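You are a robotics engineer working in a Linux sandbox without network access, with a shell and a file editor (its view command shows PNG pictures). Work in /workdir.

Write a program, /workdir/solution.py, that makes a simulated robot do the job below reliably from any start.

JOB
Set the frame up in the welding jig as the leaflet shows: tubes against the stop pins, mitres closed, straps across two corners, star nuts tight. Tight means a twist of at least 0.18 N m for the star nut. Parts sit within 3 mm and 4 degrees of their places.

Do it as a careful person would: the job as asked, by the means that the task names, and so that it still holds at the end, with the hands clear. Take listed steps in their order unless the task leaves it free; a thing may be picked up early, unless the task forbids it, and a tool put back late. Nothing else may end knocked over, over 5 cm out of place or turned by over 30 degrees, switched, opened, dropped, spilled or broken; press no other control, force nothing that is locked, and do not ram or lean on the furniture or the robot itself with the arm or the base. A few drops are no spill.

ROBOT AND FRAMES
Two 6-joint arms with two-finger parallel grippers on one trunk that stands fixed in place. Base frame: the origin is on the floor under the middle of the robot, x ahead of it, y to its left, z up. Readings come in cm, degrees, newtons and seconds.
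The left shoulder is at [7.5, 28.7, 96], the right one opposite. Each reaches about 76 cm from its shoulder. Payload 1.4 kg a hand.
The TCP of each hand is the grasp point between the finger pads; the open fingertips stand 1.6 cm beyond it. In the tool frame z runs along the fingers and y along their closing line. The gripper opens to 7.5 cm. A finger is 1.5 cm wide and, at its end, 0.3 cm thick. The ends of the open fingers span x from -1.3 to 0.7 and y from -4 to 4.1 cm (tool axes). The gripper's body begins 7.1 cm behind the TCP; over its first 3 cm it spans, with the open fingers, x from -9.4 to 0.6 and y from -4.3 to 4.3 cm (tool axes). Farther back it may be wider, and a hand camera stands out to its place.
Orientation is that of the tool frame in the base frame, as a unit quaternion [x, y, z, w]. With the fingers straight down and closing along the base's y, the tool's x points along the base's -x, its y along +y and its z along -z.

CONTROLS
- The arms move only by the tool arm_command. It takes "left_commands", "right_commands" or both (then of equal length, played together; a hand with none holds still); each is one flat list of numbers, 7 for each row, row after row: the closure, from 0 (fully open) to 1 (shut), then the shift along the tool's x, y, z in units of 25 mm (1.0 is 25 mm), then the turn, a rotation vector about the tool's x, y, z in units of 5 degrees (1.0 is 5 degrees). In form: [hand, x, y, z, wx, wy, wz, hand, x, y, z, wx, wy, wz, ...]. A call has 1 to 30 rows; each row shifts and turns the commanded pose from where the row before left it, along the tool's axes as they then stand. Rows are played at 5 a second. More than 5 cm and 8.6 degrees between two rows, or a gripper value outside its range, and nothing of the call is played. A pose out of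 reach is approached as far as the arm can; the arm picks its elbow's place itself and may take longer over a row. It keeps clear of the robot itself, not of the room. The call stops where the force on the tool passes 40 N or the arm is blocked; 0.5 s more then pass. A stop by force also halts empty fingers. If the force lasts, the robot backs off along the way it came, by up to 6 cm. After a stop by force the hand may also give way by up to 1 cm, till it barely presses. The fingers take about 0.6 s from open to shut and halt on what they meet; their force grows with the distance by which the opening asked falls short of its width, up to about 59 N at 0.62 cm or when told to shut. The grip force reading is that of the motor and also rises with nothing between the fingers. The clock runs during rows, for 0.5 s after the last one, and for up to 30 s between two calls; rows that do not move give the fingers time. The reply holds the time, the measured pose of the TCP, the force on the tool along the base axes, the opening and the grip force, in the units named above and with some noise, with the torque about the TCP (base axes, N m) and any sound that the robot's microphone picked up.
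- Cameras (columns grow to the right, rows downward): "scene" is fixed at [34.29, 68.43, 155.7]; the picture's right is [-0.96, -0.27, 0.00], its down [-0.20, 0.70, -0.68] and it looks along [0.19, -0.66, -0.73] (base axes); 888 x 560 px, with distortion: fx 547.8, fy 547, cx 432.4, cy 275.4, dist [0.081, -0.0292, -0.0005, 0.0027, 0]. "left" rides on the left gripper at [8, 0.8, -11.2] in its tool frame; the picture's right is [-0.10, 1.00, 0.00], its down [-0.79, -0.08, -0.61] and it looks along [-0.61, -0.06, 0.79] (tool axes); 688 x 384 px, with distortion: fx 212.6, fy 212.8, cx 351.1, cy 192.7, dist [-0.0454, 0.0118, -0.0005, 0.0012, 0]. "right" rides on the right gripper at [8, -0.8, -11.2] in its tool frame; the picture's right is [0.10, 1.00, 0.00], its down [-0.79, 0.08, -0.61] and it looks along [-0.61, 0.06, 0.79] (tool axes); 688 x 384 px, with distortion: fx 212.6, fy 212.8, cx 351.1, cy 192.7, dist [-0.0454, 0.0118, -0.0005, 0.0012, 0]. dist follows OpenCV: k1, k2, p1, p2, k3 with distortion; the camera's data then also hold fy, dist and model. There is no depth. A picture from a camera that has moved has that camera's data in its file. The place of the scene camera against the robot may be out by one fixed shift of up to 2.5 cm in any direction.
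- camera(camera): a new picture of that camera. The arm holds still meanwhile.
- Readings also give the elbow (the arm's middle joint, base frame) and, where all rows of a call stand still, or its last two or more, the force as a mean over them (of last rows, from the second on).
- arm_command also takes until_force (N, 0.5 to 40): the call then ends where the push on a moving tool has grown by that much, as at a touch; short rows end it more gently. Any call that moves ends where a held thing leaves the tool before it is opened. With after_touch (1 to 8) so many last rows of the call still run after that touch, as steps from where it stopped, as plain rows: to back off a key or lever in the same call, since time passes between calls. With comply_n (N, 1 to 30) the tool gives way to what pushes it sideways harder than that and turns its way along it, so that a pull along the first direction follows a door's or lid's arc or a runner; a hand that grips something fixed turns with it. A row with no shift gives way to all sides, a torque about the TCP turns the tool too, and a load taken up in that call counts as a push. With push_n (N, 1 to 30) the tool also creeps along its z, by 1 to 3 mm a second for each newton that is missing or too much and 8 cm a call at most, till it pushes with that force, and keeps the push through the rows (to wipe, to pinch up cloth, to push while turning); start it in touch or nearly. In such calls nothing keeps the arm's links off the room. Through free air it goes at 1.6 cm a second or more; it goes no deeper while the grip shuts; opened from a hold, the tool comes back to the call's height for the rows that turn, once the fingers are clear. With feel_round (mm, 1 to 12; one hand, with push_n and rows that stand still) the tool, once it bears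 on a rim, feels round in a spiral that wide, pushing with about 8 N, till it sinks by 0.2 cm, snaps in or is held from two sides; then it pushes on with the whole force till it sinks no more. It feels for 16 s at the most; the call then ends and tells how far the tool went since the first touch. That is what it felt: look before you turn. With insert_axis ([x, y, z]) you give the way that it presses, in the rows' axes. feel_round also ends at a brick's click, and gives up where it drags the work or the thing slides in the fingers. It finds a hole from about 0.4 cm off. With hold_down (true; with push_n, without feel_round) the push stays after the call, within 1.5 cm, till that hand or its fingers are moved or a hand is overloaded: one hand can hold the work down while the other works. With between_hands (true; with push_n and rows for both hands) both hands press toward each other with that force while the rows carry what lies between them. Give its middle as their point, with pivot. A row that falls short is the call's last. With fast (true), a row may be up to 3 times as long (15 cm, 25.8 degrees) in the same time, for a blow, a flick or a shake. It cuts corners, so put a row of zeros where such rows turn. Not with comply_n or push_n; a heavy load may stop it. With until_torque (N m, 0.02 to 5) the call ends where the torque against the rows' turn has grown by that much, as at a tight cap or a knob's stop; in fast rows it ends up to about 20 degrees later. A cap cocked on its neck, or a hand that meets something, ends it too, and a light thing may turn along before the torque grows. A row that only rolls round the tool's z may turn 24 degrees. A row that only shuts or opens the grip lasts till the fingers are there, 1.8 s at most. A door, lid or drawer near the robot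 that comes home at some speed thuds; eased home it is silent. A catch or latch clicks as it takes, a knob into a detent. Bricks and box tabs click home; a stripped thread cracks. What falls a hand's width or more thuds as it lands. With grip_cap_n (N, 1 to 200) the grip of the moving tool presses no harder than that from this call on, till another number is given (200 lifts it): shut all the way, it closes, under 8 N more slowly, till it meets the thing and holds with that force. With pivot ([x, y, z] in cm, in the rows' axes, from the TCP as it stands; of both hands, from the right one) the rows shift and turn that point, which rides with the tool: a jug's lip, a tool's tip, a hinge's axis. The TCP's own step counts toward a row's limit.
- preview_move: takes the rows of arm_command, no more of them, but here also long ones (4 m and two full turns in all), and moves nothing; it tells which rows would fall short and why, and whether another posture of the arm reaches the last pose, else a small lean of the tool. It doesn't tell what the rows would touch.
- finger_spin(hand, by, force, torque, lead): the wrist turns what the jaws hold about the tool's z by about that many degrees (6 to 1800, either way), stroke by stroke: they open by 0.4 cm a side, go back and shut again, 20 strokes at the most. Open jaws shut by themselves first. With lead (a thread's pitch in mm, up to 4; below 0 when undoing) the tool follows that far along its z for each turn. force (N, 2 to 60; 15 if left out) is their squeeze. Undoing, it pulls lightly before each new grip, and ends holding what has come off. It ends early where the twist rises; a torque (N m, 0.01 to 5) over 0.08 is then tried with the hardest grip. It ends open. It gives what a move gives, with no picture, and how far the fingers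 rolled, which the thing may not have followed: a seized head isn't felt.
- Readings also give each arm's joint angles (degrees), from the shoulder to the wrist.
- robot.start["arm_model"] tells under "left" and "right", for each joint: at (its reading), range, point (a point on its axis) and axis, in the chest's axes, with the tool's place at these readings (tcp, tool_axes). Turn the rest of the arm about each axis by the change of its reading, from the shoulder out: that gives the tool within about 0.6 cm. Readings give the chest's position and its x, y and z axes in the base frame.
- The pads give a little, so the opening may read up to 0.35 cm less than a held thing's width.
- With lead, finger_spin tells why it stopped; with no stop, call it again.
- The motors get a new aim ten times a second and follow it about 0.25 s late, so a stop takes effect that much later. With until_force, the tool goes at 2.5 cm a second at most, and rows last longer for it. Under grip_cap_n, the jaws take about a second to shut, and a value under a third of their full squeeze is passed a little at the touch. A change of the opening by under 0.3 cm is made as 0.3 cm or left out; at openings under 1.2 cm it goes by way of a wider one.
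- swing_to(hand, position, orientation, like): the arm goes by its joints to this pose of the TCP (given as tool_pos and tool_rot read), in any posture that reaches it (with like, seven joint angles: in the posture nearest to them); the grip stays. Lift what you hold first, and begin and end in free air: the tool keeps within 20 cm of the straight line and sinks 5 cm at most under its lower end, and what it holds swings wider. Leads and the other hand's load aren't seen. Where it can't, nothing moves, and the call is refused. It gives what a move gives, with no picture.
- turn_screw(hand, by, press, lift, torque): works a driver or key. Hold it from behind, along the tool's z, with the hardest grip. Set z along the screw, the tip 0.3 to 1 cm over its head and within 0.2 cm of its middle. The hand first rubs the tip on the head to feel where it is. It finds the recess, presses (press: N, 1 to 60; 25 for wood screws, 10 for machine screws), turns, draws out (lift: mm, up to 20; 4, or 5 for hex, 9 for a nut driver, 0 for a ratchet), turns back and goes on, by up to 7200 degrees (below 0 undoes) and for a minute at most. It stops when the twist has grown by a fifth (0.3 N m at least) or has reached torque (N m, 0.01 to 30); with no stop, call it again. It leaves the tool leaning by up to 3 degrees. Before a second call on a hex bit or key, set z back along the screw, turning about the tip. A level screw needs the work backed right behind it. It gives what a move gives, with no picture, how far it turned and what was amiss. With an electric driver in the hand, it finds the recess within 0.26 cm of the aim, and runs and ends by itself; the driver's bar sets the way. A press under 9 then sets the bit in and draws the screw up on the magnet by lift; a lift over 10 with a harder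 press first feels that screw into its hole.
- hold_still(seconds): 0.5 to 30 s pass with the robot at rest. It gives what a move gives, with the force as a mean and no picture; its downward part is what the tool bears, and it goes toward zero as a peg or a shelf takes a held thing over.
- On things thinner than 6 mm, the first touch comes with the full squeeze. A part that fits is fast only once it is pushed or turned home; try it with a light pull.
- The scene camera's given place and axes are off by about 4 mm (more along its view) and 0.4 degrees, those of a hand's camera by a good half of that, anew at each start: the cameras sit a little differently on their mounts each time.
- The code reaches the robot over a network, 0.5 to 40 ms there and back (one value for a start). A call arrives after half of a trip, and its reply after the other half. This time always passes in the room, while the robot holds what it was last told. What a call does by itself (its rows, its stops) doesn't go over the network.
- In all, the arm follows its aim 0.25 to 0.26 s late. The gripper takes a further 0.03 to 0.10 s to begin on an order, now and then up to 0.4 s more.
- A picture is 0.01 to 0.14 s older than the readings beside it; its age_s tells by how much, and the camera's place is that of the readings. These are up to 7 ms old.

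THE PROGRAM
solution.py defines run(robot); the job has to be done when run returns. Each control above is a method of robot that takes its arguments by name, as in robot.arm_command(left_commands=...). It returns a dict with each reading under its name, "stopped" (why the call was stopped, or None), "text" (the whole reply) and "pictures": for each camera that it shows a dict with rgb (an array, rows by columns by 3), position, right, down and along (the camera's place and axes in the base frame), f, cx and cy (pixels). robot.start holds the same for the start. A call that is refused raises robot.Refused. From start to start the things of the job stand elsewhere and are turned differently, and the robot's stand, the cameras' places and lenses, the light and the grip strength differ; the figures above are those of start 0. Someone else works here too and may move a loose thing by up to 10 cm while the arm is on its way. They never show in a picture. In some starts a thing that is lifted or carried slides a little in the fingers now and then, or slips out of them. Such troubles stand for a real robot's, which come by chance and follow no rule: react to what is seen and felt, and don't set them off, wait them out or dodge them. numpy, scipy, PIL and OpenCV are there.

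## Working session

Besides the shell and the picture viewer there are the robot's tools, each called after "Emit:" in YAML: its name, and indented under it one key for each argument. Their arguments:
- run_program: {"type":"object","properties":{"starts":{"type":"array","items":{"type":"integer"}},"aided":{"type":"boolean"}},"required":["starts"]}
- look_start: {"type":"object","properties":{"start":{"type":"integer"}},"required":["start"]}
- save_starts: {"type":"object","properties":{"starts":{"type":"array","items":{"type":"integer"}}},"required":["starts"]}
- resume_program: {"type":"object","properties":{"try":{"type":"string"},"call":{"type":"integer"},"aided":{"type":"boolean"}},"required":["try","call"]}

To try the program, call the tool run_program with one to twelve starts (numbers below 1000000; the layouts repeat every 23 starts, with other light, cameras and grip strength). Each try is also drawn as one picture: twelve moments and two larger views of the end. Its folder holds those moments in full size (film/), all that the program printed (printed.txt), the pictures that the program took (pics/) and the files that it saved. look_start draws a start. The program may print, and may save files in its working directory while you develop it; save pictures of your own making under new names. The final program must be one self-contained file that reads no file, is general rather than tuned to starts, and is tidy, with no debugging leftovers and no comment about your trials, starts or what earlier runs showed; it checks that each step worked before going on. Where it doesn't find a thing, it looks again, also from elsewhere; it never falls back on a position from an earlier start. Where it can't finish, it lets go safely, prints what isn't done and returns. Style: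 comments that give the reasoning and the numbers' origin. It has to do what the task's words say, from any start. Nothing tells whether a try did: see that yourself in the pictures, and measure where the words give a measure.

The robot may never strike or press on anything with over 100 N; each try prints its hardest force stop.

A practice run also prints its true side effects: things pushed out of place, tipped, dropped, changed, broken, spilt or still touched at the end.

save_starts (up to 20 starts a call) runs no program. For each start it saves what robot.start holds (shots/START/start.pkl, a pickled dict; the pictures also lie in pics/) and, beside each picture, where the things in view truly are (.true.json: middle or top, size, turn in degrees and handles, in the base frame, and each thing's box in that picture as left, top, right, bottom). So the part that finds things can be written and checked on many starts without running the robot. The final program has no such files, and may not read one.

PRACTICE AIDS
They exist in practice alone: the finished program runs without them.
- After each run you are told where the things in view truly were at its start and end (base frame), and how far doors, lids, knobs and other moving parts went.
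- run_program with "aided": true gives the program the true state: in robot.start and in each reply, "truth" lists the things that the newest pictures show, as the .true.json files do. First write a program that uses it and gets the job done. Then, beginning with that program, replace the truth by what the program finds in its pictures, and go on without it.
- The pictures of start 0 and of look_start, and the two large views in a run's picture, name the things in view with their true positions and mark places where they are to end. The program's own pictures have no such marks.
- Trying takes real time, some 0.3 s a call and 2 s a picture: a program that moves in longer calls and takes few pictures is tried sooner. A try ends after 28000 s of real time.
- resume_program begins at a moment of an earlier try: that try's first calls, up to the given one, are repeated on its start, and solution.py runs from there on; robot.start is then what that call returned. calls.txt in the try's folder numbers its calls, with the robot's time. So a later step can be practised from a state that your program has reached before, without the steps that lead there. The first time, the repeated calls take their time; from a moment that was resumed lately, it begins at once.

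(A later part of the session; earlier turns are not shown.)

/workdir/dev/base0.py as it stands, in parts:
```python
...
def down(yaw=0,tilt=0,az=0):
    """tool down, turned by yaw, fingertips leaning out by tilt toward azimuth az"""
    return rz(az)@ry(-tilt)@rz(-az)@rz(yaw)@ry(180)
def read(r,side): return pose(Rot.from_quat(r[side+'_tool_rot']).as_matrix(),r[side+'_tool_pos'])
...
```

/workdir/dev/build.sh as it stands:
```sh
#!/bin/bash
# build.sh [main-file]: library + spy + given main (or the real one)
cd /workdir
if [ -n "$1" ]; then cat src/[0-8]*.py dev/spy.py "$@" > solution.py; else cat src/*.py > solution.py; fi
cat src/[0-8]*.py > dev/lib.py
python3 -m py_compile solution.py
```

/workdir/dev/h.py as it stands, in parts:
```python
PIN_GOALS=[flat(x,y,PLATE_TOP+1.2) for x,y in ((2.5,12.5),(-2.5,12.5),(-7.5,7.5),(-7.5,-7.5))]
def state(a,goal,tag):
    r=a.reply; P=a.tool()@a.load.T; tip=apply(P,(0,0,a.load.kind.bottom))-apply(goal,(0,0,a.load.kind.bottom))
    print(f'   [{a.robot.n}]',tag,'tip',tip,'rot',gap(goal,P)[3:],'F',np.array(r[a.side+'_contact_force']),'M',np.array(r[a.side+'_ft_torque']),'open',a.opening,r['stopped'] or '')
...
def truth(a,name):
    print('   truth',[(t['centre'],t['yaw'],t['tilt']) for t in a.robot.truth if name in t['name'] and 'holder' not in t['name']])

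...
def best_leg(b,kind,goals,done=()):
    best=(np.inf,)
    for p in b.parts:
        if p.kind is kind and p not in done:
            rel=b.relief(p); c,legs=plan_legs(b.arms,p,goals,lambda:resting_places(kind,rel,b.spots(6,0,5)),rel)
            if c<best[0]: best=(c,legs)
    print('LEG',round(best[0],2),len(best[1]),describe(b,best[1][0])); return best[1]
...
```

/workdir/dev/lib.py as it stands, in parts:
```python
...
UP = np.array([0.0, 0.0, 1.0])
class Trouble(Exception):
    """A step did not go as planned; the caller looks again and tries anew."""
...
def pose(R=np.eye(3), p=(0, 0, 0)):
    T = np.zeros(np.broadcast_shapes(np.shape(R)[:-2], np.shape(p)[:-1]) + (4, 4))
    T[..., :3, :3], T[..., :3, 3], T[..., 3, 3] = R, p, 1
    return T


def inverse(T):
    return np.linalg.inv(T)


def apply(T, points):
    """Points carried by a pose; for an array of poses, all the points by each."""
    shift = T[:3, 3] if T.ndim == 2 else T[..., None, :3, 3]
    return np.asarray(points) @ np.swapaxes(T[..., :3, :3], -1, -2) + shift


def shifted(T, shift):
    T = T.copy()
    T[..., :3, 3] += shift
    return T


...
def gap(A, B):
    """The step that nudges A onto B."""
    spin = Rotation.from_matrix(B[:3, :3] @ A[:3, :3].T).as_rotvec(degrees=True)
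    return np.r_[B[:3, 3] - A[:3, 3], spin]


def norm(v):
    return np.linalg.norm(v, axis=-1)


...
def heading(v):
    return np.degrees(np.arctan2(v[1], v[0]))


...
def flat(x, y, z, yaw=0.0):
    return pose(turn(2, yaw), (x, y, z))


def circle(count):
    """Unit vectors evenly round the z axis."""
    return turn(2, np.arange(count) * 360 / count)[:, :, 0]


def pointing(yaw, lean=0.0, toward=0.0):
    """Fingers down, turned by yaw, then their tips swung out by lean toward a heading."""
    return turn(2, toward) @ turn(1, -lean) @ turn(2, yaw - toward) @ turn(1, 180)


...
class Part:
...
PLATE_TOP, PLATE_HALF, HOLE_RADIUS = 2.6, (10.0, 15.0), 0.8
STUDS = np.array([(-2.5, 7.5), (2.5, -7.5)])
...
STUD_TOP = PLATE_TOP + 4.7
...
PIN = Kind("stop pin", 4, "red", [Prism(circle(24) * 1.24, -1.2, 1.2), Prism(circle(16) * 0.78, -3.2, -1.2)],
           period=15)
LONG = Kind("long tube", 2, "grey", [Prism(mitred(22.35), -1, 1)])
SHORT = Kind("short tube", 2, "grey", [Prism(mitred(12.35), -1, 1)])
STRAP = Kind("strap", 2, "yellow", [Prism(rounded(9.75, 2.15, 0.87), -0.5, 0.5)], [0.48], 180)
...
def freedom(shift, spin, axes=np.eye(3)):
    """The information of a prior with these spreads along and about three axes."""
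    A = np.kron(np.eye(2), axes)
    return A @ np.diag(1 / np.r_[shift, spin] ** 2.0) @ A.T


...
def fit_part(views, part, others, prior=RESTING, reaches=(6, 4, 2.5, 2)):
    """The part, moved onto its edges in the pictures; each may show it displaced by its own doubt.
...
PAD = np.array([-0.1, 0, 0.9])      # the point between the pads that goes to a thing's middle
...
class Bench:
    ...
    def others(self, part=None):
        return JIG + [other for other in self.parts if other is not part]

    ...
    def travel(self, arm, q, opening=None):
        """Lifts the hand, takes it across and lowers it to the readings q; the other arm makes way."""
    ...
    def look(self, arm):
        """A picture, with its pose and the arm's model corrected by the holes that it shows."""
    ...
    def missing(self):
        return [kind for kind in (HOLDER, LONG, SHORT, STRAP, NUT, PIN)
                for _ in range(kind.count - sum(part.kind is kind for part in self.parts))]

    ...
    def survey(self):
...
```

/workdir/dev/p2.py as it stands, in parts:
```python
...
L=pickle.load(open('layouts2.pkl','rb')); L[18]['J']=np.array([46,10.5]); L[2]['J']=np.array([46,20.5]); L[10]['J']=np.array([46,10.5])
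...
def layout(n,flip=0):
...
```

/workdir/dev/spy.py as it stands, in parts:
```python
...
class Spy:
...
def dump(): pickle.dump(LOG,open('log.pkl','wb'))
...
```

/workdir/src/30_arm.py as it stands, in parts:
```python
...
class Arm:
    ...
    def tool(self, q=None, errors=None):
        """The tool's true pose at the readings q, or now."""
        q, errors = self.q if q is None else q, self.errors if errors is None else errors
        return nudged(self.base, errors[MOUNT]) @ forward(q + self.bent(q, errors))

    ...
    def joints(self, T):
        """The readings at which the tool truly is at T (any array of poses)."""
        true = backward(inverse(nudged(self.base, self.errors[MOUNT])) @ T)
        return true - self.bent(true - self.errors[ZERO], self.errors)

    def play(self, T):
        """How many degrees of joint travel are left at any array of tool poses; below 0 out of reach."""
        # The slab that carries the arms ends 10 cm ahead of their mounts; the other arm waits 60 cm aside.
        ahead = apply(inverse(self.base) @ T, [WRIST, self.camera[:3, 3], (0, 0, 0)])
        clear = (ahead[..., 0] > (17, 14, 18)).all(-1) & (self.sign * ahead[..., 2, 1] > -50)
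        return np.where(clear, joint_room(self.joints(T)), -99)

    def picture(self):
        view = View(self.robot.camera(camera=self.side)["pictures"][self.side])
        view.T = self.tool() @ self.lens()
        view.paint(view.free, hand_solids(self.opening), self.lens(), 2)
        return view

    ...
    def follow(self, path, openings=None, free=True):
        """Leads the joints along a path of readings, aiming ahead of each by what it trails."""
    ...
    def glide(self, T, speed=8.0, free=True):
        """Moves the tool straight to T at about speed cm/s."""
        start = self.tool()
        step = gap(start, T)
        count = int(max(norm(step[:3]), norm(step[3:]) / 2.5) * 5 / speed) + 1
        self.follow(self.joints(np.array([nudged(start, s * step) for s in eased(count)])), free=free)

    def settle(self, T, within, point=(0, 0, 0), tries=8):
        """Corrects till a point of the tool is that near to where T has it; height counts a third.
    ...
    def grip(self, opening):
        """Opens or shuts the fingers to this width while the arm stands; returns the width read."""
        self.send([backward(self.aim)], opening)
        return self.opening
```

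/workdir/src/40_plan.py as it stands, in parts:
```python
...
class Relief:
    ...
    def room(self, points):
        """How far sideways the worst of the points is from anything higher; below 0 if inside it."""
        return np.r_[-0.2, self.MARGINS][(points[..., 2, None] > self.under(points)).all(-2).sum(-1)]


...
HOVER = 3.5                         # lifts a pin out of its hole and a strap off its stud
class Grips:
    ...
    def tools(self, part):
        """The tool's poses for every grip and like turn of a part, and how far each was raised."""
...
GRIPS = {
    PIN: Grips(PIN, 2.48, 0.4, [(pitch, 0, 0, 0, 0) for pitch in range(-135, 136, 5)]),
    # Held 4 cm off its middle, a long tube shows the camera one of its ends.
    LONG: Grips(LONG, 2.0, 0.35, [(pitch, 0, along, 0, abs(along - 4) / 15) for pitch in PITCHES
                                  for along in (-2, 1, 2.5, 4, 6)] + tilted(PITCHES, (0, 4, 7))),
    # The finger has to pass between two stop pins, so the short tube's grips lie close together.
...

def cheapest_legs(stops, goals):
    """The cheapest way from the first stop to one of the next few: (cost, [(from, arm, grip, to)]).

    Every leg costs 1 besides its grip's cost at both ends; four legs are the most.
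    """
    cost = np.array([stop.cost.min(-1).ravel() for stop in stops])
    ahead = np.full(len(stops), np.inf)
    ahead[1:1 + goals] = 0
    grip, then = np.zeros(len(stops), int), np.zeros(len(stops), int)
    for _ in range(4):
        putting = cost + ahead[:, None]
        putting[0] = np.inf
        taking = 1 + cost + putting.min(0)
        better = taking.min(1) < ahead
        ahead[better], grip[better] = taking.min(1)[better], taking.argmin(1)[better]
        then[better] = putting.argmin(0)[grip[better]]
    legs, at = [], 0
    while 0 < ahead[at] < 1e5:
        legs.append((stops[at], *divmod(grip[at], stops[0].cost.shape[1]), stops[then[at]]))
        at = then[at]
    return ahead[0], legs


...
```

Emit:
run_program:
  starts: [11]
  aided: true

```text
start 11: the program ran to its end; ended at 228 s after 97 calls; force stops 0; side effects: wj stop is still touched; picture: runs/023_start11/film.png
truly, at the start (base frame, cm): red stop pin middle [59.4, 9.4, 76.2], turned 171.0 degrees; red stop pin middle [62.9, 0.2, 76.2], turned -164.0 degrees; red stop pin middle [48.5, -5.7, 76.7], turned -90.0 degrees; red stop pin middle [58.2, -7.8, 76.2], turned -78.0 degrees; long mitred tube middle [59.6, 54.1, 75.0], turned 155.0 degrees; long mitred tube middle [45.4, 52.0, 75.0], turned -92.0 degrees; short mitred tube middle [30.9, 61.6, 75.0], turned 170.0 degrees; short mitred tube middle [35.6, 48.6, 75.0], turned -62.0 degrees; corner strap middle [30.0, 8.2, 74.5], turned 27.0 degrees; corner strap middle [40.9, 0.0, 74.5], turned -99.0 degrees; star nut middle [28.9, -6.3, 75.0], turned -148.0 degrees; star nut middle [42.0, -10.7, 75.0], turned 4.0 degrees; large gear wheel middle [42.5, -67.2, 74.8], turned -90.0 degrees;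 long gear shaft middle [51.5, -67.8, 78.3], turned -90.0 degrees
truly, at the end (base frame, cm): red stop pin middle [59.4, 9.4, 76.2], turned 171.0 degrees; red stop pin middle [62.9, 0.2, 76.2], turned -164.0 degrees; red stop pin middle [42.9, 28.1, 79.8], turned -30.0 degrees; red stop pin middle [58.2, -7.8, 76.2], turned -78.0 degrees; long mitred tube middle [59.6, 54.1, 75.0], turned 155.0 degrees; long mitred tube middle [45.4, 52.0, 75.0], turned -92.0 degrees; short mitred tube middle [30.9, 61.6, 75.0], turned 170.0 degrees; short mitred tube middle [35.6, 48.6, 75.0], turned -62.0 degrees; corner strap middle [30.0, 8.2, 74.5], turned 27.0 degrees; corner strap middle [40.9, 0.0, 74.5], turned -99.0 degrees; star nut middle [28.9, -6.3, 75.0], turned -148.0 degrees; star nut middle [42.0, -10.7, 75.0], turned 4.0 degrees; stop pin holder middle [48.4, -3.0, 75.2], turned -90.0 degrees; large gear wheel middle [42.5, -67.2, 74.8], turned -90.0 degrees; welding jig leaflet middle [79.0, 25.3, 87.3], turned -92.0 degrees; long gear shaft middle [51.5, -67.8, 78.3], turned -90.0 degrees
t joints allow a turn about the tool's z of: [150.0, -90.0] / the left tool went since the first touch: [-0.03, 0.02, -0.02]
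   [78] felt tip [ 0.2  -0.01  0.05] rot [-0.29 -2.83  0.21] F [-1.1 -0.2  8.3] M [0.07 0.11 0.08] open 2.4 
   [79] seen tip [0.25 0.   0.04] rot [-0.07 -2.91  0.16] F [-1.1 -0.2  8.3] M [0.07 0.11 0.08] open 2.4 
[[33.5, 18.0, 76.9]]
   [80] out tip [-1.67  0.64  2.21] rot [ 0.51  3.08 -0.77] F [-1.   0.6 -0.9] M [ 0.01 -0.05 -0.01] open 2.4 
   inspect [-0.07 -0.01 -0.01  0.08 -0.12 -0.04] 0.47 39 2.4
   [85] hover tip [-0.41  0.07  3.34] rot [ 0.01  0.2  -0.02] F [-0.2  0.1 -0.8] M [0.   0.01 0.02] open 2.4 
   [86] above tip [-0.4  -0.06  2.2 ] rot [ 0.11  0.02 -0.08] F [ 0.5 -1.  -1.8] M [-0.03  0.06 -0.02] open 2.4 
   raw dict_keys(['push_n', 'feel_round', 'insert_axis']) 18.9 s: left joints allow a turn about the tool's z of: [120.0, -120.0] / the left tool went since the first touch: [-0.09, 0.03, 0.02]
   [87] felt tip [ 0.24  0.19 -0.06] rot [-0.09 -2.65  0.07] F [-2.9 -0.8  7.5] M [0.02 0.14 0.04] open 2.4 
   [88] seen tip [ 0.27 -0.02  0.03] rot [-0.28 -2.77 -0.23] F [-2.9 -0.8  7.5] M [0.02 0.14 0.04] open 2.4 
[[43.5, 28.0, 76.9]]
   [89] out tip [-1.35  0.21  2.07] rot [-0.14  2.43 -0.07] F [-0.7 -0.8 -1.5] M [0.04 0.01 0.01] open 2.4 
   inspect [-0.06 -0.01 -0.01  0.09 -0.07 -0.04] 0.55 39 2.4
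   [93] hover tip [-0.12 -0.    3.43] rot [ 0.02  0.25 -0.26] F [-0.7  0.6 -1. ] M [ 0.   -0.04 -0.01] open 2.4 
   [94] above tip [0.02 0.06 2.26] rot [-0.02  0.18 -0.06] F [-0.5 -0.2 -1.6] M [-0.01 -0.02  0.01] open 2.4 
   raw dict_keys(['push_n', 'feel_round', 'insert_axis']) 4.2 s: left joints allow a turn about the tool's z of: [120.0, -120.0] / the left tool went since the first touch: [-0.1, -0.04, -1.86] / stopped in row 3 (left hand): it sank and bears again, or is held from two sides; the commanded pose is now the measured one
   [95] felt tip [0.18 0.01 0.03] rot [-0.22  0.4  -0.09] F [-0.6 -0.3 -0.7] M [ 0.02 -0.07  0.01] open 2.4 stopped in row 3 (left hand): it sank and bears again, or is held from two sides; the commanded pose is now the measured one
   [96] seen tip [ 0.17 -0.    0.02] rot [-0.24  0.44 -0.09] F [-0.6 -0.3 -0.7] M [ 0.02 -0.07  0.01] open 2.4 stopped in row 3 (left hand): it sank and bears again, or is held from two sides; the commanded pose is now the measured one
[[43.5, 28.0, 76.8]]
   [97] out tip [-0.48  0.03  2.92] rot [0.02 1.22 0.2 ] F [ 1.1  0.2 -2.3] M [-0.03  0.04 -0.01] open 2.4
```

```bash
cd /workdir && cat runs/023_start11/printed.txt | cut -c1-330
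```

```text
LEG 1.17 1 L stop pin p25 t0 [  7.48 -31.2    3.71] lean22 j11 r2.2 [ 2.5 12.5  3.8] lean25 j52 r2.2
   sight stop pin [-0.14 -0.18  0.    0.04  0.05  0.  ] 0.21363661383492705 0.73 51
   at grip [-0.05 -0.02 -0.04 -0.04 -0.09 -0.03]
   gripped [-0.1  -0.11  0.   -0.08 -0.14 -0.13] 2.4 52.3
   inspect [-0.06 -0.   -0.02  0.05  0.18 -0.02] 0.72 39 2.4
   inspect [-0.08 -0.   -0.    0.04 -0.31 -0.02] 0.43 39 2.4
   inspect [-0.08 -0.01 -0.01  0.06 -0.29 -0.03] 0.43 39 2.4
   [49] hover tip [-0.06 -0.01  3.44] rot [0.09 0.13 0.  ] F [-0.2 -0.3 -1.8] M [-0.02 -0.02 -0.02] open 2.4 
   [50] above tip [-0.05 -0.07  2.12] rot [-0.13  0.14 -0.05] F [-0.6 -0.9 -1.7] M [ 0.   -0.02 -0.05] open 2.4 
   raw dict_keys(['push_n', 'feel_round', 'insert_axis']) 3.7 s: left joints allow a turn about the tool's z of: [110.0, -130.0] / the left tool went since the first touch: [-0.01, 0.02, -1.72] / stopped in row 3 (left hand): it sank and bears again, or is held from two sides; the commanded pose is now the measured one
   [51] felt tip [0.08 0.02 0.05] rot [0.02 0.29 0.02] F [ 0.7 -0.1 -0.2] M [0.02 0.04 0.02] open 2.4 stopped in row 3 (left hand): it sank and bears again, or is held from two sides; the commanded pose is now the measured one
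   [52] seen tip [ 0.06 -0.02  0.05] rot [-0.08  0.32  0.02] F [ 0.7 -0.1 -0.2] M [0.02 0.04 0.02] open 2.4 stopped in row 3 (left hand): it sank and bears again, or is held from two sides; the commanded pose is now the measured one
[[43.5, 38.0, 76.9]]
   [53] out tip [-0.56 -0.08  2.83] rot [-0.27  1.28 -0.18] F [-0.3 -0.4 -1.4] M [0.03 0.04 0.02] open 2.4 
   inspect [-0.08 -0.   -0.01  0.01 -0.11 -0.  ] 0.52 39 2.4
   [57] hover tip [ 0.3  -0.01  3.49] rot [-0.11 -0.02  0.24] F [ 1.5  0.1 -1.6] M [-0.02  0.01 -0.01] open 2.4 
   [58] above tip [ 0.13 -0.05  2.17] rot [-0.12  0.24  0.07] F [-0.8 -0.7 -1.4] M [-0.04  0.01 -0.01] open 2.4 
   raw dict_keys(['push_n', 'feel_round', 'insert_axis']) 4.1 s: left joints allow a turn about the tool's z of: [100.0, -140.0] / the left tool went since the first touch: [-0.09, 0.01, -1.86] / stopped in row 3 (left hand): it sank and bears again, or is held from two sides; the commanded pose is now the measured one
   [59] felt tip [0.05 0.04 0.04] rot [-0.15  1.02  0.23] F [ 0.6 -0.6 -0.3] M [-0.02  0.02  0.02] open 2.4 stopped in row 3 (left hand): it sank and bears again, or is held from two sides; the commanded pose is now the measured one
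   [60] seen tip [0.03 0.   0.02] rot [-0.08  1.08  0.11] F [ 0.6 -0.6 -0.3] M [-0.02  0.02  0.02] open 2.4 stopped in row 3 (left hand): it sank and bears again, or is held from two sides; the commanded pose is now the measured one
[[38.5, 38.0, 76.9]]
   [61] out tip [-0.2   0.02  2.91] rot [-0.08  0.94  0.03] F [ 0.8  0.6 -1.5] M [0.02 0.   0.01] open 2.4 
   inspect [-0.09 -0.   -0.01  0.05 -0.3  -0.02] 0.53 39 2.4
   [66] hover tip [0.03 0.24 3.59] rot [-0.04 -0.32  0.33] F [ 0.5 -0.2 -0.8] M [-0.03 -0.01 -0.02] open 2.4 
   [67] above tip [-0.11  0.32  2.22] rot [ 0.13  0.44 -0.18] F [-0.8  0.2 -1.4] M [ 0.01 -0.01  0.02] open 2.4 
   raw dict_keys(['push_n', 'feel_round', 'insert_axis']) 17.6 s: left hand out of reach, approached as far as the arm can: row 3 (row 3: the arm would meet the robot's body; short by 0.0 cm and 0.0 degrees) / left joints allow a turn about the tool's z of: [110.0, -140.0] / the left tool went since the first touch: [-0.07, 0.08
   [68] felt tip [1.04 0.62 2.  ] rot [-0.76 -6.41 -0.39] F [-3.5 -2.8 11.2] M [-0.04  0.05  0.04] open 2.4 
   [69] seen tip [1.09 0.4  2.1 ] rot [-1.2  -6.57 -0.64] F [-3.5 -2.8 11.2] M [-0.04  0.05  0.04] open 2.4 
[[34.2, 33.4, 78.9]]
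   [70] out tip [-2.62  0.81  2.06] rot [0.7  5.39 0.5 ] F [-1.7 -1.   0.9] M [ 0.03 -0.02  0.  ] open 2.4 
   inspect [-0.07 -0.01 -0.02 -0.02 -0.    0.01] 0.52 39 2.4
   [76] hover tip [-0.09 -0.03  3.48] rot [0.08 0.26 0.  ] F [-0.8 -0.4 -0.9] M [-0.02  0.01 -0.03] open 2.4 
   [77] above tip [-0.28  0.04  2.06] rot [ 0.45  0.72 -0.4 ] F [ 0.8 -0.4 -1.7] M [ 0.01 -0.03 -0.04] open 2.4 
   raw dict_keys(['push_n', 'feel_round', 'insert_axis']) 18.5 s: left joints allow a turn about the tool's z of: [150.0, -90.0] / the left tool went since the first touch: [-0.03, 0.02, -0.02]
   [78] felt tip [ 0.2  -0.01  0.05] rot [-0.29 -2.83  0.21] F [-1.1 -0.2  8.3] M [0.07 0.11 0.08] open 2.4 
   [79] seen tip [0.25 0.   0.04] rot [-0.07 -2.91  0.16] F [-1.1 -0.2  8.3] M [0.07 0.11 0.08] open 2.4 
[[33.5, 18.0, 76.9]]
   [80] out tip [-1.67  0.64  2.21] rot [ 0.51  3.08 -0.77] F [-1.   0.6 -0.9] M [ 0.01 -0.05 -0.01] open 2.4 
   inspect [-0.07 -0.01 -0.01  0.08 -0.12 -0.04] 0.47 39 2.4
   [85] hover tip [-0.41  0.07  3.34] rot [ 0.01  0.2  -0.02] F [-0.2  0.1 -0.8] M [0.   0.01 0.02] open 2.4 
   [86] above tip [-0.4  -0.06  2.2 ] rot [ 0.11  0.02 -0.08] F [ 0.5 -1.  -1.8] M [-0.03  0.06 -0.02] open 2.4 
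   raw dict_keys(['push_n', 'feel_round', 'insert_axis']) 18.9 s: left joints allow a turn about the tool's z of: [120.0, -120.0] / the left tool went since the first touch: [-0.09, 0.03, 0.02]
   [87] felt tip [ 0.24  0.19 -0.06] rot [-0.09 -2.65  0.07] F [-2.9 -0.8  7.5] M [0.02 0.14 0.04] open 2.4 
   [88] seen tip [ 0.27 -0.02  0.03] rot [-0.28 -2.77 -0.23] F [-2.9 -0.8  7.5] M [0.02 0.14 0.04] open 2.4 
[[43.5, 28.0, 76.9]]
   [89] out tip [-1.35  0.21  2.07] rot [-0.14  2.43 -0.07] F [-0.7 -0.8 -1.5] M [0.04 0.01 0.01] open 2.4 
   inspect [-0.06 -0.01 -0.01  0.09 -0.07 -0.04] 0.55 39 2.4
   [93] hover tip [-0.12 -0.    3.43] rot [ 0.02  0.25 -0.26] F [-0.7  0.6 -1. ] M [ 0.   -0.04 -0.01] open 2.4 
   [94] above tip [0.02 0.06 2.26] rot [-0.02  0.18 -0.06] F [-0.5 -0.2 -1.6] M [-0.01 -0.02  0.01] open 2.4 
   raw dict_keys(['push_n', 'feel_round', 'insert_axis']) 4.2 s: left joints allow a turn about the tool's z of: [120.0, -120.0] / the left tool went since the first touch: [-0.1, -0.04, -1.86] / stopped in row 3 (left hand): it sank and bears again, or is held from two sides; the commanded pose is now the measured one
   [95] felt tip [0.18 0.01 0.03] rot [-0.22  0.4  -0.09] F [-0.6 -0.3 -0.7] M [ 0.02 -0.07  0.01] open 2.4 stopped in row 3 (left hand): it sank and bears again, or is held from two sides; the commanded pose is now the measured one
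   [96] seen tip [ 0.17 -0.    0.02] rot [-0.24  0.44 -0.09] F [-0.6 -0.3 -0.7] M [ 0.02 -0.07  0.01] open 2.4 stopped in row 3 (left hand): it sank and bears again, or is held from two sides; the commanded pose is now the measured one
[[43.5, 28.0, 76.8]]
   [97] out tip [-0.48  0.03  2.92] rot [0.02 1.22 0.2 ] F [ 1.1  0.2 -2.3] M [-0.03  0.04 -0.01] open 2.4 
```

```bash
cd /workdir && cat > dev/r1.py <<'E'
from p2 import *
for n in range(23):
    arms,parts,back,bench=layout(n)
    out=f"{n:2d} {L[n]['J']} "
    for s in STUDS:
        for a in arms:
            yaws=np.arange(0,360,2.)
            for lean in (0,):
                T=pose(pointing(yaws),(*s,STUD_TOP+1.3)); T=shifted(T,-(T[:,:3,:3]@PAD))
                ok=(a.play(T)>1)&(a.play(shifted(T,-1.7*UP))>1)
                lab,k=ndimage.label(np.r_[ok,ok]); best=max([(lab==i+1).sum() for i in range(k)],default=0)*2
                out+=f" {a.side[0]}{best:4d}"
        out+=' |'
    print(out)
E
cd dev && python3 r1.py
```

```text
 0 [51.28 -0.19]  l  86 r   0 | l   0 r  20 |
 1 [51.56  6.1 ]  l 244 r   0 | l   0 r   0 |
 2 [46.  20.5]  l 244 r   0 | l 242 r   0 |
 3 [46.19 10.5 ]  l 246 r   0 | l  48 r   2 |
 4 [46.25 10.87]  l 244 r   0 | l  50 r   0 |
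 5 [45.71 10.65]  l 246 r   0 | l  56 r   6 |
 6 [45.96 20.42]  l 246 r   0 | l 242 r   0 |
 7 [51.77 19.72]  l 244 r   0 | l  36 r   0 |
 8 [51.54  5.21]  l 242 r   0 | l   0 r   0 |
 9 [46.41 20.86]  l 246 r   0 | l 244 r   0 |
10 [46.  10.5]  l 246 r   0 | l  52 r   4 |
11 [41.61 24.36]  l 248 r   0 | l 244 r   0 |
12 [46.15 10.81]  l 244 r   0 | l  52 r   0 |
13 [46.1 16. ]  l 246 r   0 | l 112 r   0 |
14 [46.02 20.69]  l 246 r   0 | l 244 r   0 |
15 [41.59 25.35]  l 248 r   0 | l 246 r   0 |
16 [46.32 10.07]  l 246 r   0 | l  44 r   4 |
17 [46.65 20.  ]  l 246 r   0 | l 242 r   0 |
18 [46.  10.5]  l 246 r   0 | l  52 r   4 |
19 [45.85 15.59]  l 246 r   0 | l 118 r   0 |
20 [46.51 10.22]  l 246 r   0 | l  42 r   0 |
21 [46.19 10.78]  l 244 r   0 | l  50 r   0 |
22 [51.49 10.98]  l 244 r   0 | l   0 r   0 |
```

```bash
cd /workdir && cat > src/60_hands.py <<'E'


# ---------------------------------------------------------------- taking and putting

# Where to try for a hole next: the aim itself a few times, as each try lands about 1 mm
# off at random, then rings round it.
PECKS = np.vstack([np.zeros((3, 3)), 0.12 * circle(6), np.zeros((1, 3)), 0.24 * circle(8)])


class Hands(Bench):
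    """Takes parts up and puts them down."""

    def sight(self, arm, part):
        """Looks at a part that the hand hovers over; returns it as the hand has to go for it."""
        view = self.look(arm)
        seen = fit_part([view], part, self.others(part))
        print("   sight", part.kind.name, gap(part.T, seen.T), round(seen.apparent[2, 3] - seen.T[2, 3], 2), round(seen.fit, 2), seen.seen)  #DBG
        if seen.fit < 0.35:
            raise Trouble(f"the {part.kind.name} is not where it was")
        part.T = seen.T
        return Part(part.kind, seen.apparent)

    def inspect(self, arm):
        """Measures how the load sits in the fingers."""
        view, load = self.look(arm), arm.load
        if arm.opening < GRIPS[load.kind].width - 0.9:
            raise Trouble(f"the {load.kind.name} has slipped out")
        view.doubt, axes = np.zeros((6, 6)), view.tool[:3, :3]
        # One picture tells little of depth and tilt, so these stay as gripped while that explains it.
        gripped = Part(load.kind, view.tool @ load.gripped)
        seen = fit_part([view], gripped, [], freedom((0.1, 0.03, 0.07), (0.4, 0.6, 0.4), axes), (4, 2.5, 2))
        print("   inspect", gap(load.gripped, inverse(view.tool) @ seen.T), round(seen.fit, 2), seen.seen, arm.opening)  #DBG
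        load.T = inverse(view.tool) @ seen.T

    def take(self, arm, stop, grip):
        part, grips = stop.part, stop.grips
        like = stop.cost[self.arms.index(arm), grip].argmin()
        self.travel(arm, arm.joints(shifted(stop.tools[grip, like], HOVER * UP)), stop.opening(grip, like))
        seen = self.sight(arm, part)
        T = grips.tools(seen)[0][grip, like]
        arm.settle(shifted(T, HOVER * UP), 0.2)
        arm.glide(T, 5)
        arm.settle(T, 0.15, tries=3)
        print("   at grip", gap(T, arm.tool()))  #DBG
        load = inverse(arm.tool()) @ seen.T
        arm.grip(0)
        print("   gripped", gap(T, arm.tool()), arm.opening, arm.reply[arm.side + "_gripper_force"])  #DBG
        self.parts.remove(part)
        load = inverse(arm.tool()) @ seen.T
        load[1, 3] = 0
        arm.load = Part(part.kind, load)
        arm.load.gripped = load
        arm.glide(shifted(T, HOVER * UP), 5)
        self.inspect(arm)

    def bring(self, arm, stop, grip, aside=(0, 0, 0)):
        """Carries the load over a stop; returns the pose that it is to take there."""
        like = stop.cost[self.arms.index(arm), grip].argmin()
        goals = stop.part.T @ stop.grips.alike
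        goal = goals[np.argmax(((stop.tools[grip, like] @ arm.load.T)[:3, :3] * goals[:, :3, :3]).sum((1, 2)))]
        self.travel(arm, arm.joints(arm.holding(goal, HOVER * UP + aside)))
        self.inspect(arm)
        return goal, stop.opening(grip, like)

    def enter(self, arm, goal, depth):
        """Joins a pin and its hole, or a hole and its stud, which meet depth over the goal.

        A push of 9 mm beyond the touch is only 3 N, yet its friction keeps the soft arm from
        sliding sideways.  So it lifts again and tries beside.
        """
        mouth = apply(arm.load.T, arm.load.kind.bottom * UP)
        for aside in PECKS:
            arm.settle(arm.holding(goal, (depth + 0.35) * UP + aside), 0.07, mouth)
            state(arm, goal, "above")  #DBG
            arm.glide(arm.holding(goal, (depth - 0.9) * UP + aside), 4, free=False)
            state(arm, goal, "peck")  #DBG
            if arm.over(goal) < depth - 0.35:
                return
            arm.glide(arm.holding(goal, (depth + 0.5) * UP + aside), 4, free=False)
        raise Trouble(f"the {arm.load.kind.name} does not go in")

    def seat(self, arm, goal, aside=(0, 0, 0)):
        """Lowers the load till it rests."""
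        for beyond in (0.3, 0.8, 1.6):
            arm.glide(arm.holding(goal, aside - beyond * UP), 4, free=False)
            state(arm, goal, "seat")  #DBG
            if arm.over(goal) < 0.2:
                return
        raise Trouble(f"the {arm.load.kind.name} does not come to rest where it should")

    def slide_home(self, arm, goal):
        """Slides the resting load onto the goal, by what the camera shows of it and of the holes."""
        for tries in range(6):
            view = self.look(arm)
            held = view.tool @ arm.load.T
            resting = flat(*held[:2, 3], goal[2, 3], heading(held[:3, 0]))
            seen = fit_part([view], Part(arm.load.kind, resting), self.others(), freedom((0.2, 0.2, 0.03), (0.3, 0.3, 1)))
            print("   slide", gap(goal, held), gap(goal, seen.T), round(seen.fit, 2), seen.seen)  #DBG
            if offset(seen, goal) < 0.08 + 0.02 * tries:
                return
            arm.load.T = inverse(view.tool) @ seen.T
            for _ in range(4):
                arm.glide(arm.holding(goal, -0.1 * UP), 3, free=False)
                state(arm, goal, "slid")  #DBG
                if offset(Part(seen.kind, arm.tool() @ arm.load.T), goal) < 0.08:
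                    break

    def release(self, arm, opening):
        """Lets go of the resting load, rises and looks where it lies."""
        arm.follow([arm.q], free=False)         # takes the spring out of the arm
        part = Part(arm.load.kind, arm.tool() @ arm.load.T)
        arm.grip(opening)
        arm.load = None
        self.parts.append(part)
        arm.glide(shifted(arm.tool(), HOVER * UP), 5)
        return part


def offset(part, goal):
    """How far the worst corner of a flat part is from its place at the goal, heights aside."""
    corners = part.kind.prisms[0].corners
    return min(norm((apply(part.T, corners) - apply(goal @ like, corners))[:, :2]).max() for like in GRIPS[part.kind].alike)
E
python3 - <<'E'
p='/workdir/src/30_arm.py'; s=open(p).read()
s=s.replace('''    def picture(self):''','''    def holding(self, goal, shift):
        """The tool's pose that has the load so far from the goal."""
        return shifted(goal @ inverse(self.load.T), shift)

    def over(self, goal):
        """How high the load is over the goal."""
        return (self.tool() @ self.load.T - goal)[2, 3]

    def picture(self):''')
open(p,'w').write(s)
p='/workdir/src/40_plan.py'; s=open(p).read()
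s=s.replace('''

def cheapest_legs''','''
    def opening(self, grip, like):
        """How wide the fingers open here: from 3 mm to 8 mm off the part, as the room allows."""
        return self.grips.width + np.clip(0.3 + self.room[grip, like], 0.6, 1.6)


def cheapest_legs''')
open(p,'w').write(s)
E
cat > dev/g3.py <<'E'
GOALS=[(PIN,g,(0,0,0)) for g in PIN_GOALS]+[(SHORT,flat(0,10.25,PLATE_TOP+1),(0,-0.3,0)),(LONG,flat(-5.25,0,PLATE_TOP+1,90),(0.25,-0.6,0)),
  (LONG,flat(5.25,0,PLATE_TOP+1,-90),(0.2,-0.2,0)),(SHORT,flat(0,-10.25,PLATE_TOP+1,180),(0,-0.35,0))]+[(STRAP,flat(*s,PLATE_TOP+2.5,45),(0,0,0)) for s in STUDS]
def run(robot):
    global CHAT
    b=Hands(Spy(robot)); done=[]
    try:
        CHAT=False; b.survey(); print('missing',[k.name for k in b.missing()])
        for kind,G,aside in GOALS:
            aside=np.array(aside,float)
            for rep in range(4):
                legs=best_leg(b,kind,[G],done); leg=legs[0]; a=b.arms[leg[1]]; last=len(legs)==1
                b.take(a,leg[0],leg[2]); goal,op=b.bring(a,leg[3],leg[2],aside*last)
                if kind is PIN and goal[2,2]>0.9: b.enter(a,goal,2.0); b.seat(a,goal)
                elif kind is STRAP and last: b.enter(a,goal,2.7); b.seat(a,goal); b.slide_home(a,goal)
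                else:
                    a.settle(a.holding(goal,aside*last+2.6*UP),0.12); a.glide(a.holding(goal,aside*last+0.4*UP),4); state(a,goal,'low')
                    b.seat(a,goal,aside*last)
                    if last: b.slide_home(a,goal)
                p=b.release(a,op); p.T=goal.copy(); b.sight(a,p); truth(a,kind.name.split()[-1])
                if last: done.append(p); break
    finally: dump()
E
dev/build.sh dev/h.py dev/g3.py
```

```text
(no output)
```

Emit:
run_program:
  starts: [11]
  aided: true

```text
start 11: the program crashed; ended at 515 s after 345 calls; force stops 1, the hardest at 46 N; side effects: wj strap is still touched; picture: runs/024_start11/film.png
truly, at the start (base frame, cm): red stop pin middle [59.4, 9.4, 76.2], turned 171.0 degrees; red stop pin middle [62.9, 0.2, 76.2], turned -164.0 degrees; red stop pin middle [48.5, -5.7, 76.7], turned -90.0 degrees; red stop pin middle [58.2, -7.8, 76.2], turned -78.0 degrees; long mitred tube middle [59.6, 54.1, 75.0], turned 155.0 degrees; long mitred tube middle [45.4, 52.0, 75.0], turned -92.0 degrees; short mitred tube middle [30.9, 61.6, 75.0], turned 170.0 degrees; short mitred tube middle [35.6, 48.6, 75.0], turned -62.0 degrees; corner strap middle [30.0, 8.2, 74.5], turned 27.0 degrees; corner strap middle [40.9, 0.0, 74.5], turned -99.0 degrees; star nut middle [28.9, -6.3, 75.0], turned -148.0 degrees; star nut middle [42.0, -10.7, 75.0], turned 4.0 degrees; large gear wheel middle [42.5, -67.2, 74.8], turned -90.0 degrees; long gear shaft middle [51.5, -67.8, 78.3], turned -90.0 degrees
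truly, at the end (base frame, cm): red stop pin middle [38.5, 38.0, 76.8], turned -159.0 degrees; red stop pin middle [33.5, 33.0, 76.8], turned -118.0 degrees; red stop pin middle [43.5, 38.0, 76.8], turned -78.0 degrees; red stop pin middle [33.5, 18.0, 76.8], turned -108.0 degrees; long mitred tube middle [46.5, 25.4, 77.6], turned 90.0 degrees; long mitred tube middle [35.8, 25.5, 77.6], turned -90.0 degrees; short mitred tube middle [41.2, 15.1, 77.6], turned -1.0 degrees; short mitred tube middle [41.1, 35.7, 77.6], turned -179.0 degrees; corner strap middle [29.4, 8.3, 75.0], turned 26.0 degrees; corner strap middle [40.9, 0.0, 74.5], turned -99.0 degrees; star nut middle [28.9, -6.3, 75.0], turned -148.0 degrees; star nut middle [42.0, -10.7, 75.0], turned 4.0 degrees; stop pin holder middle [48.1, -2.8, 75.2], turned -91.0 degrees; large gear wheel middle [42.5, -67.2, 74.8], turned -90.0 degrees; long gear shaft middle [51.5, -67.8, 78.3], turned -90.0 degrees; large gear wheel middle [42.5, -76.7, 74.8], turned -90.0 degrees
-0.03 -0.25] F [-2.1  0.4 -0.4] M [-0.01  0.04  0.  ] open 1.98 
   [332] slid tip [-0.01  0.    0.02] rot [ 0.03 -0.09 -0.05] F [-0.7 -0.1 -1.9] M [ 0.01  0.01 -0.01] open 1.98 
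   slide [-0.02 -0.02  0.02 -0.01 -0.08 -0.01] [-0.06 -0.01  0.   -0.   -0.09  0.22] 0.59 28
   sight short tube [-0.05 -0.11  0.01 -0.02 -0.14 -0.8 ] 0.02 0.79 54
   truth [([46.5, 25.4, 77.6], 90.0, 0), ([35.8, 25.5, 77.6], -90.0, 0), ([41.2, 15.1, 77.6], -1.0, 0), ([41.1, 35.7, 77.6], -179.0, 0)]
LEG 1.15 1 L strap p0 t0 [-10.96 -17.31   0.49] lean0 j16 r1.0 [-2.5  7.5  5.1] lean0 j49 r0.6
   sight strap [ 0.1   0.16 -0.   -0.01  0.01  0.25] -0.0 0.84 56
   at grip [-0.08  0.01  0.07  0.25  0.01  0.12]
   gripped [-0.03 -0.01  0.07  0.05 -0.03  0.11] 2.16 52.1
   inspect [ 0.01  0.02 -0.02  0.03 -0.39  0.14] 0.5 42 2.16
Traceback (most recent call last):
  File "solution.py", line 1472, in run
    b.take(a,leg[0],leg[2]); goal,op=b.bring(a,leg[3],leg[2],aside*last)
                                     ~~~~~~~^^^^^^^^^^^^^^^^^^^^^^^^^^^^
  File "solution.py", line 1335, in bring
    self.travel(arm, arm.joints(arm.holding(goal, HOVER * UP + aside)))
    ~~~~~~~~~~~^^^^^^^^^^^^^^^^^^^^^^^^^^^^^^^^^^^^^^^^^^^^^^^^^^^^^^^^
  File "solution.py", line 1185, in travel
    arm.sweep(start, end, q, opening=opening)
    ~~~~~~~~~^^^^^^^^^^^^^^^^^^^^^^^^^^^^^^^^
  File "solution.py", line 920, in sweep
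    self.follow(np.stack([np.interp(at, rows, joint) for joint in path.T], -1), opening)
    ~~~~~~~~~~~^^^^^^^^^^^^^^^^^^^^^^^^^^^^^^^^^^^^^^^^^^^^^^^^^^^^^^^^^^^^^^^^^^^^^^^^^
  File "solution.py", line 1424, in _spy_follow
    q0=self.q; r=_follow(self,path,*a,**k); miss=self.q-path[-1]
                 ~~~~~~~^^^^^^^^^^^^^^^^^^
  File "solution.py", line 904, in follow
    self.send(np.clip([*aims, aims[-1], path[-1]], JOINT_LOW + 0.3, JOINT_HIGH - 0.3), openings)
    ~~~~~~~~~^^^^^^^^^^^^^^^^^^^^^^^^^^^^^^^^^^^^^^^^^^^^^^^^^^^^^^^^^^^^^^^^^^^^^^^^^^^^^^^^^^^
  File "solution.py", line 889, in send
    raise Trouble(f"the {self.side} arm was stopped: {reply['stopped']}")
<run_path>.Trouble: the left arm was stopped: stopped in row 5 (left hand): the force on the tool passed its limit at 46 N (the readings are from after the stop); the commanded pose is now the measured one
```

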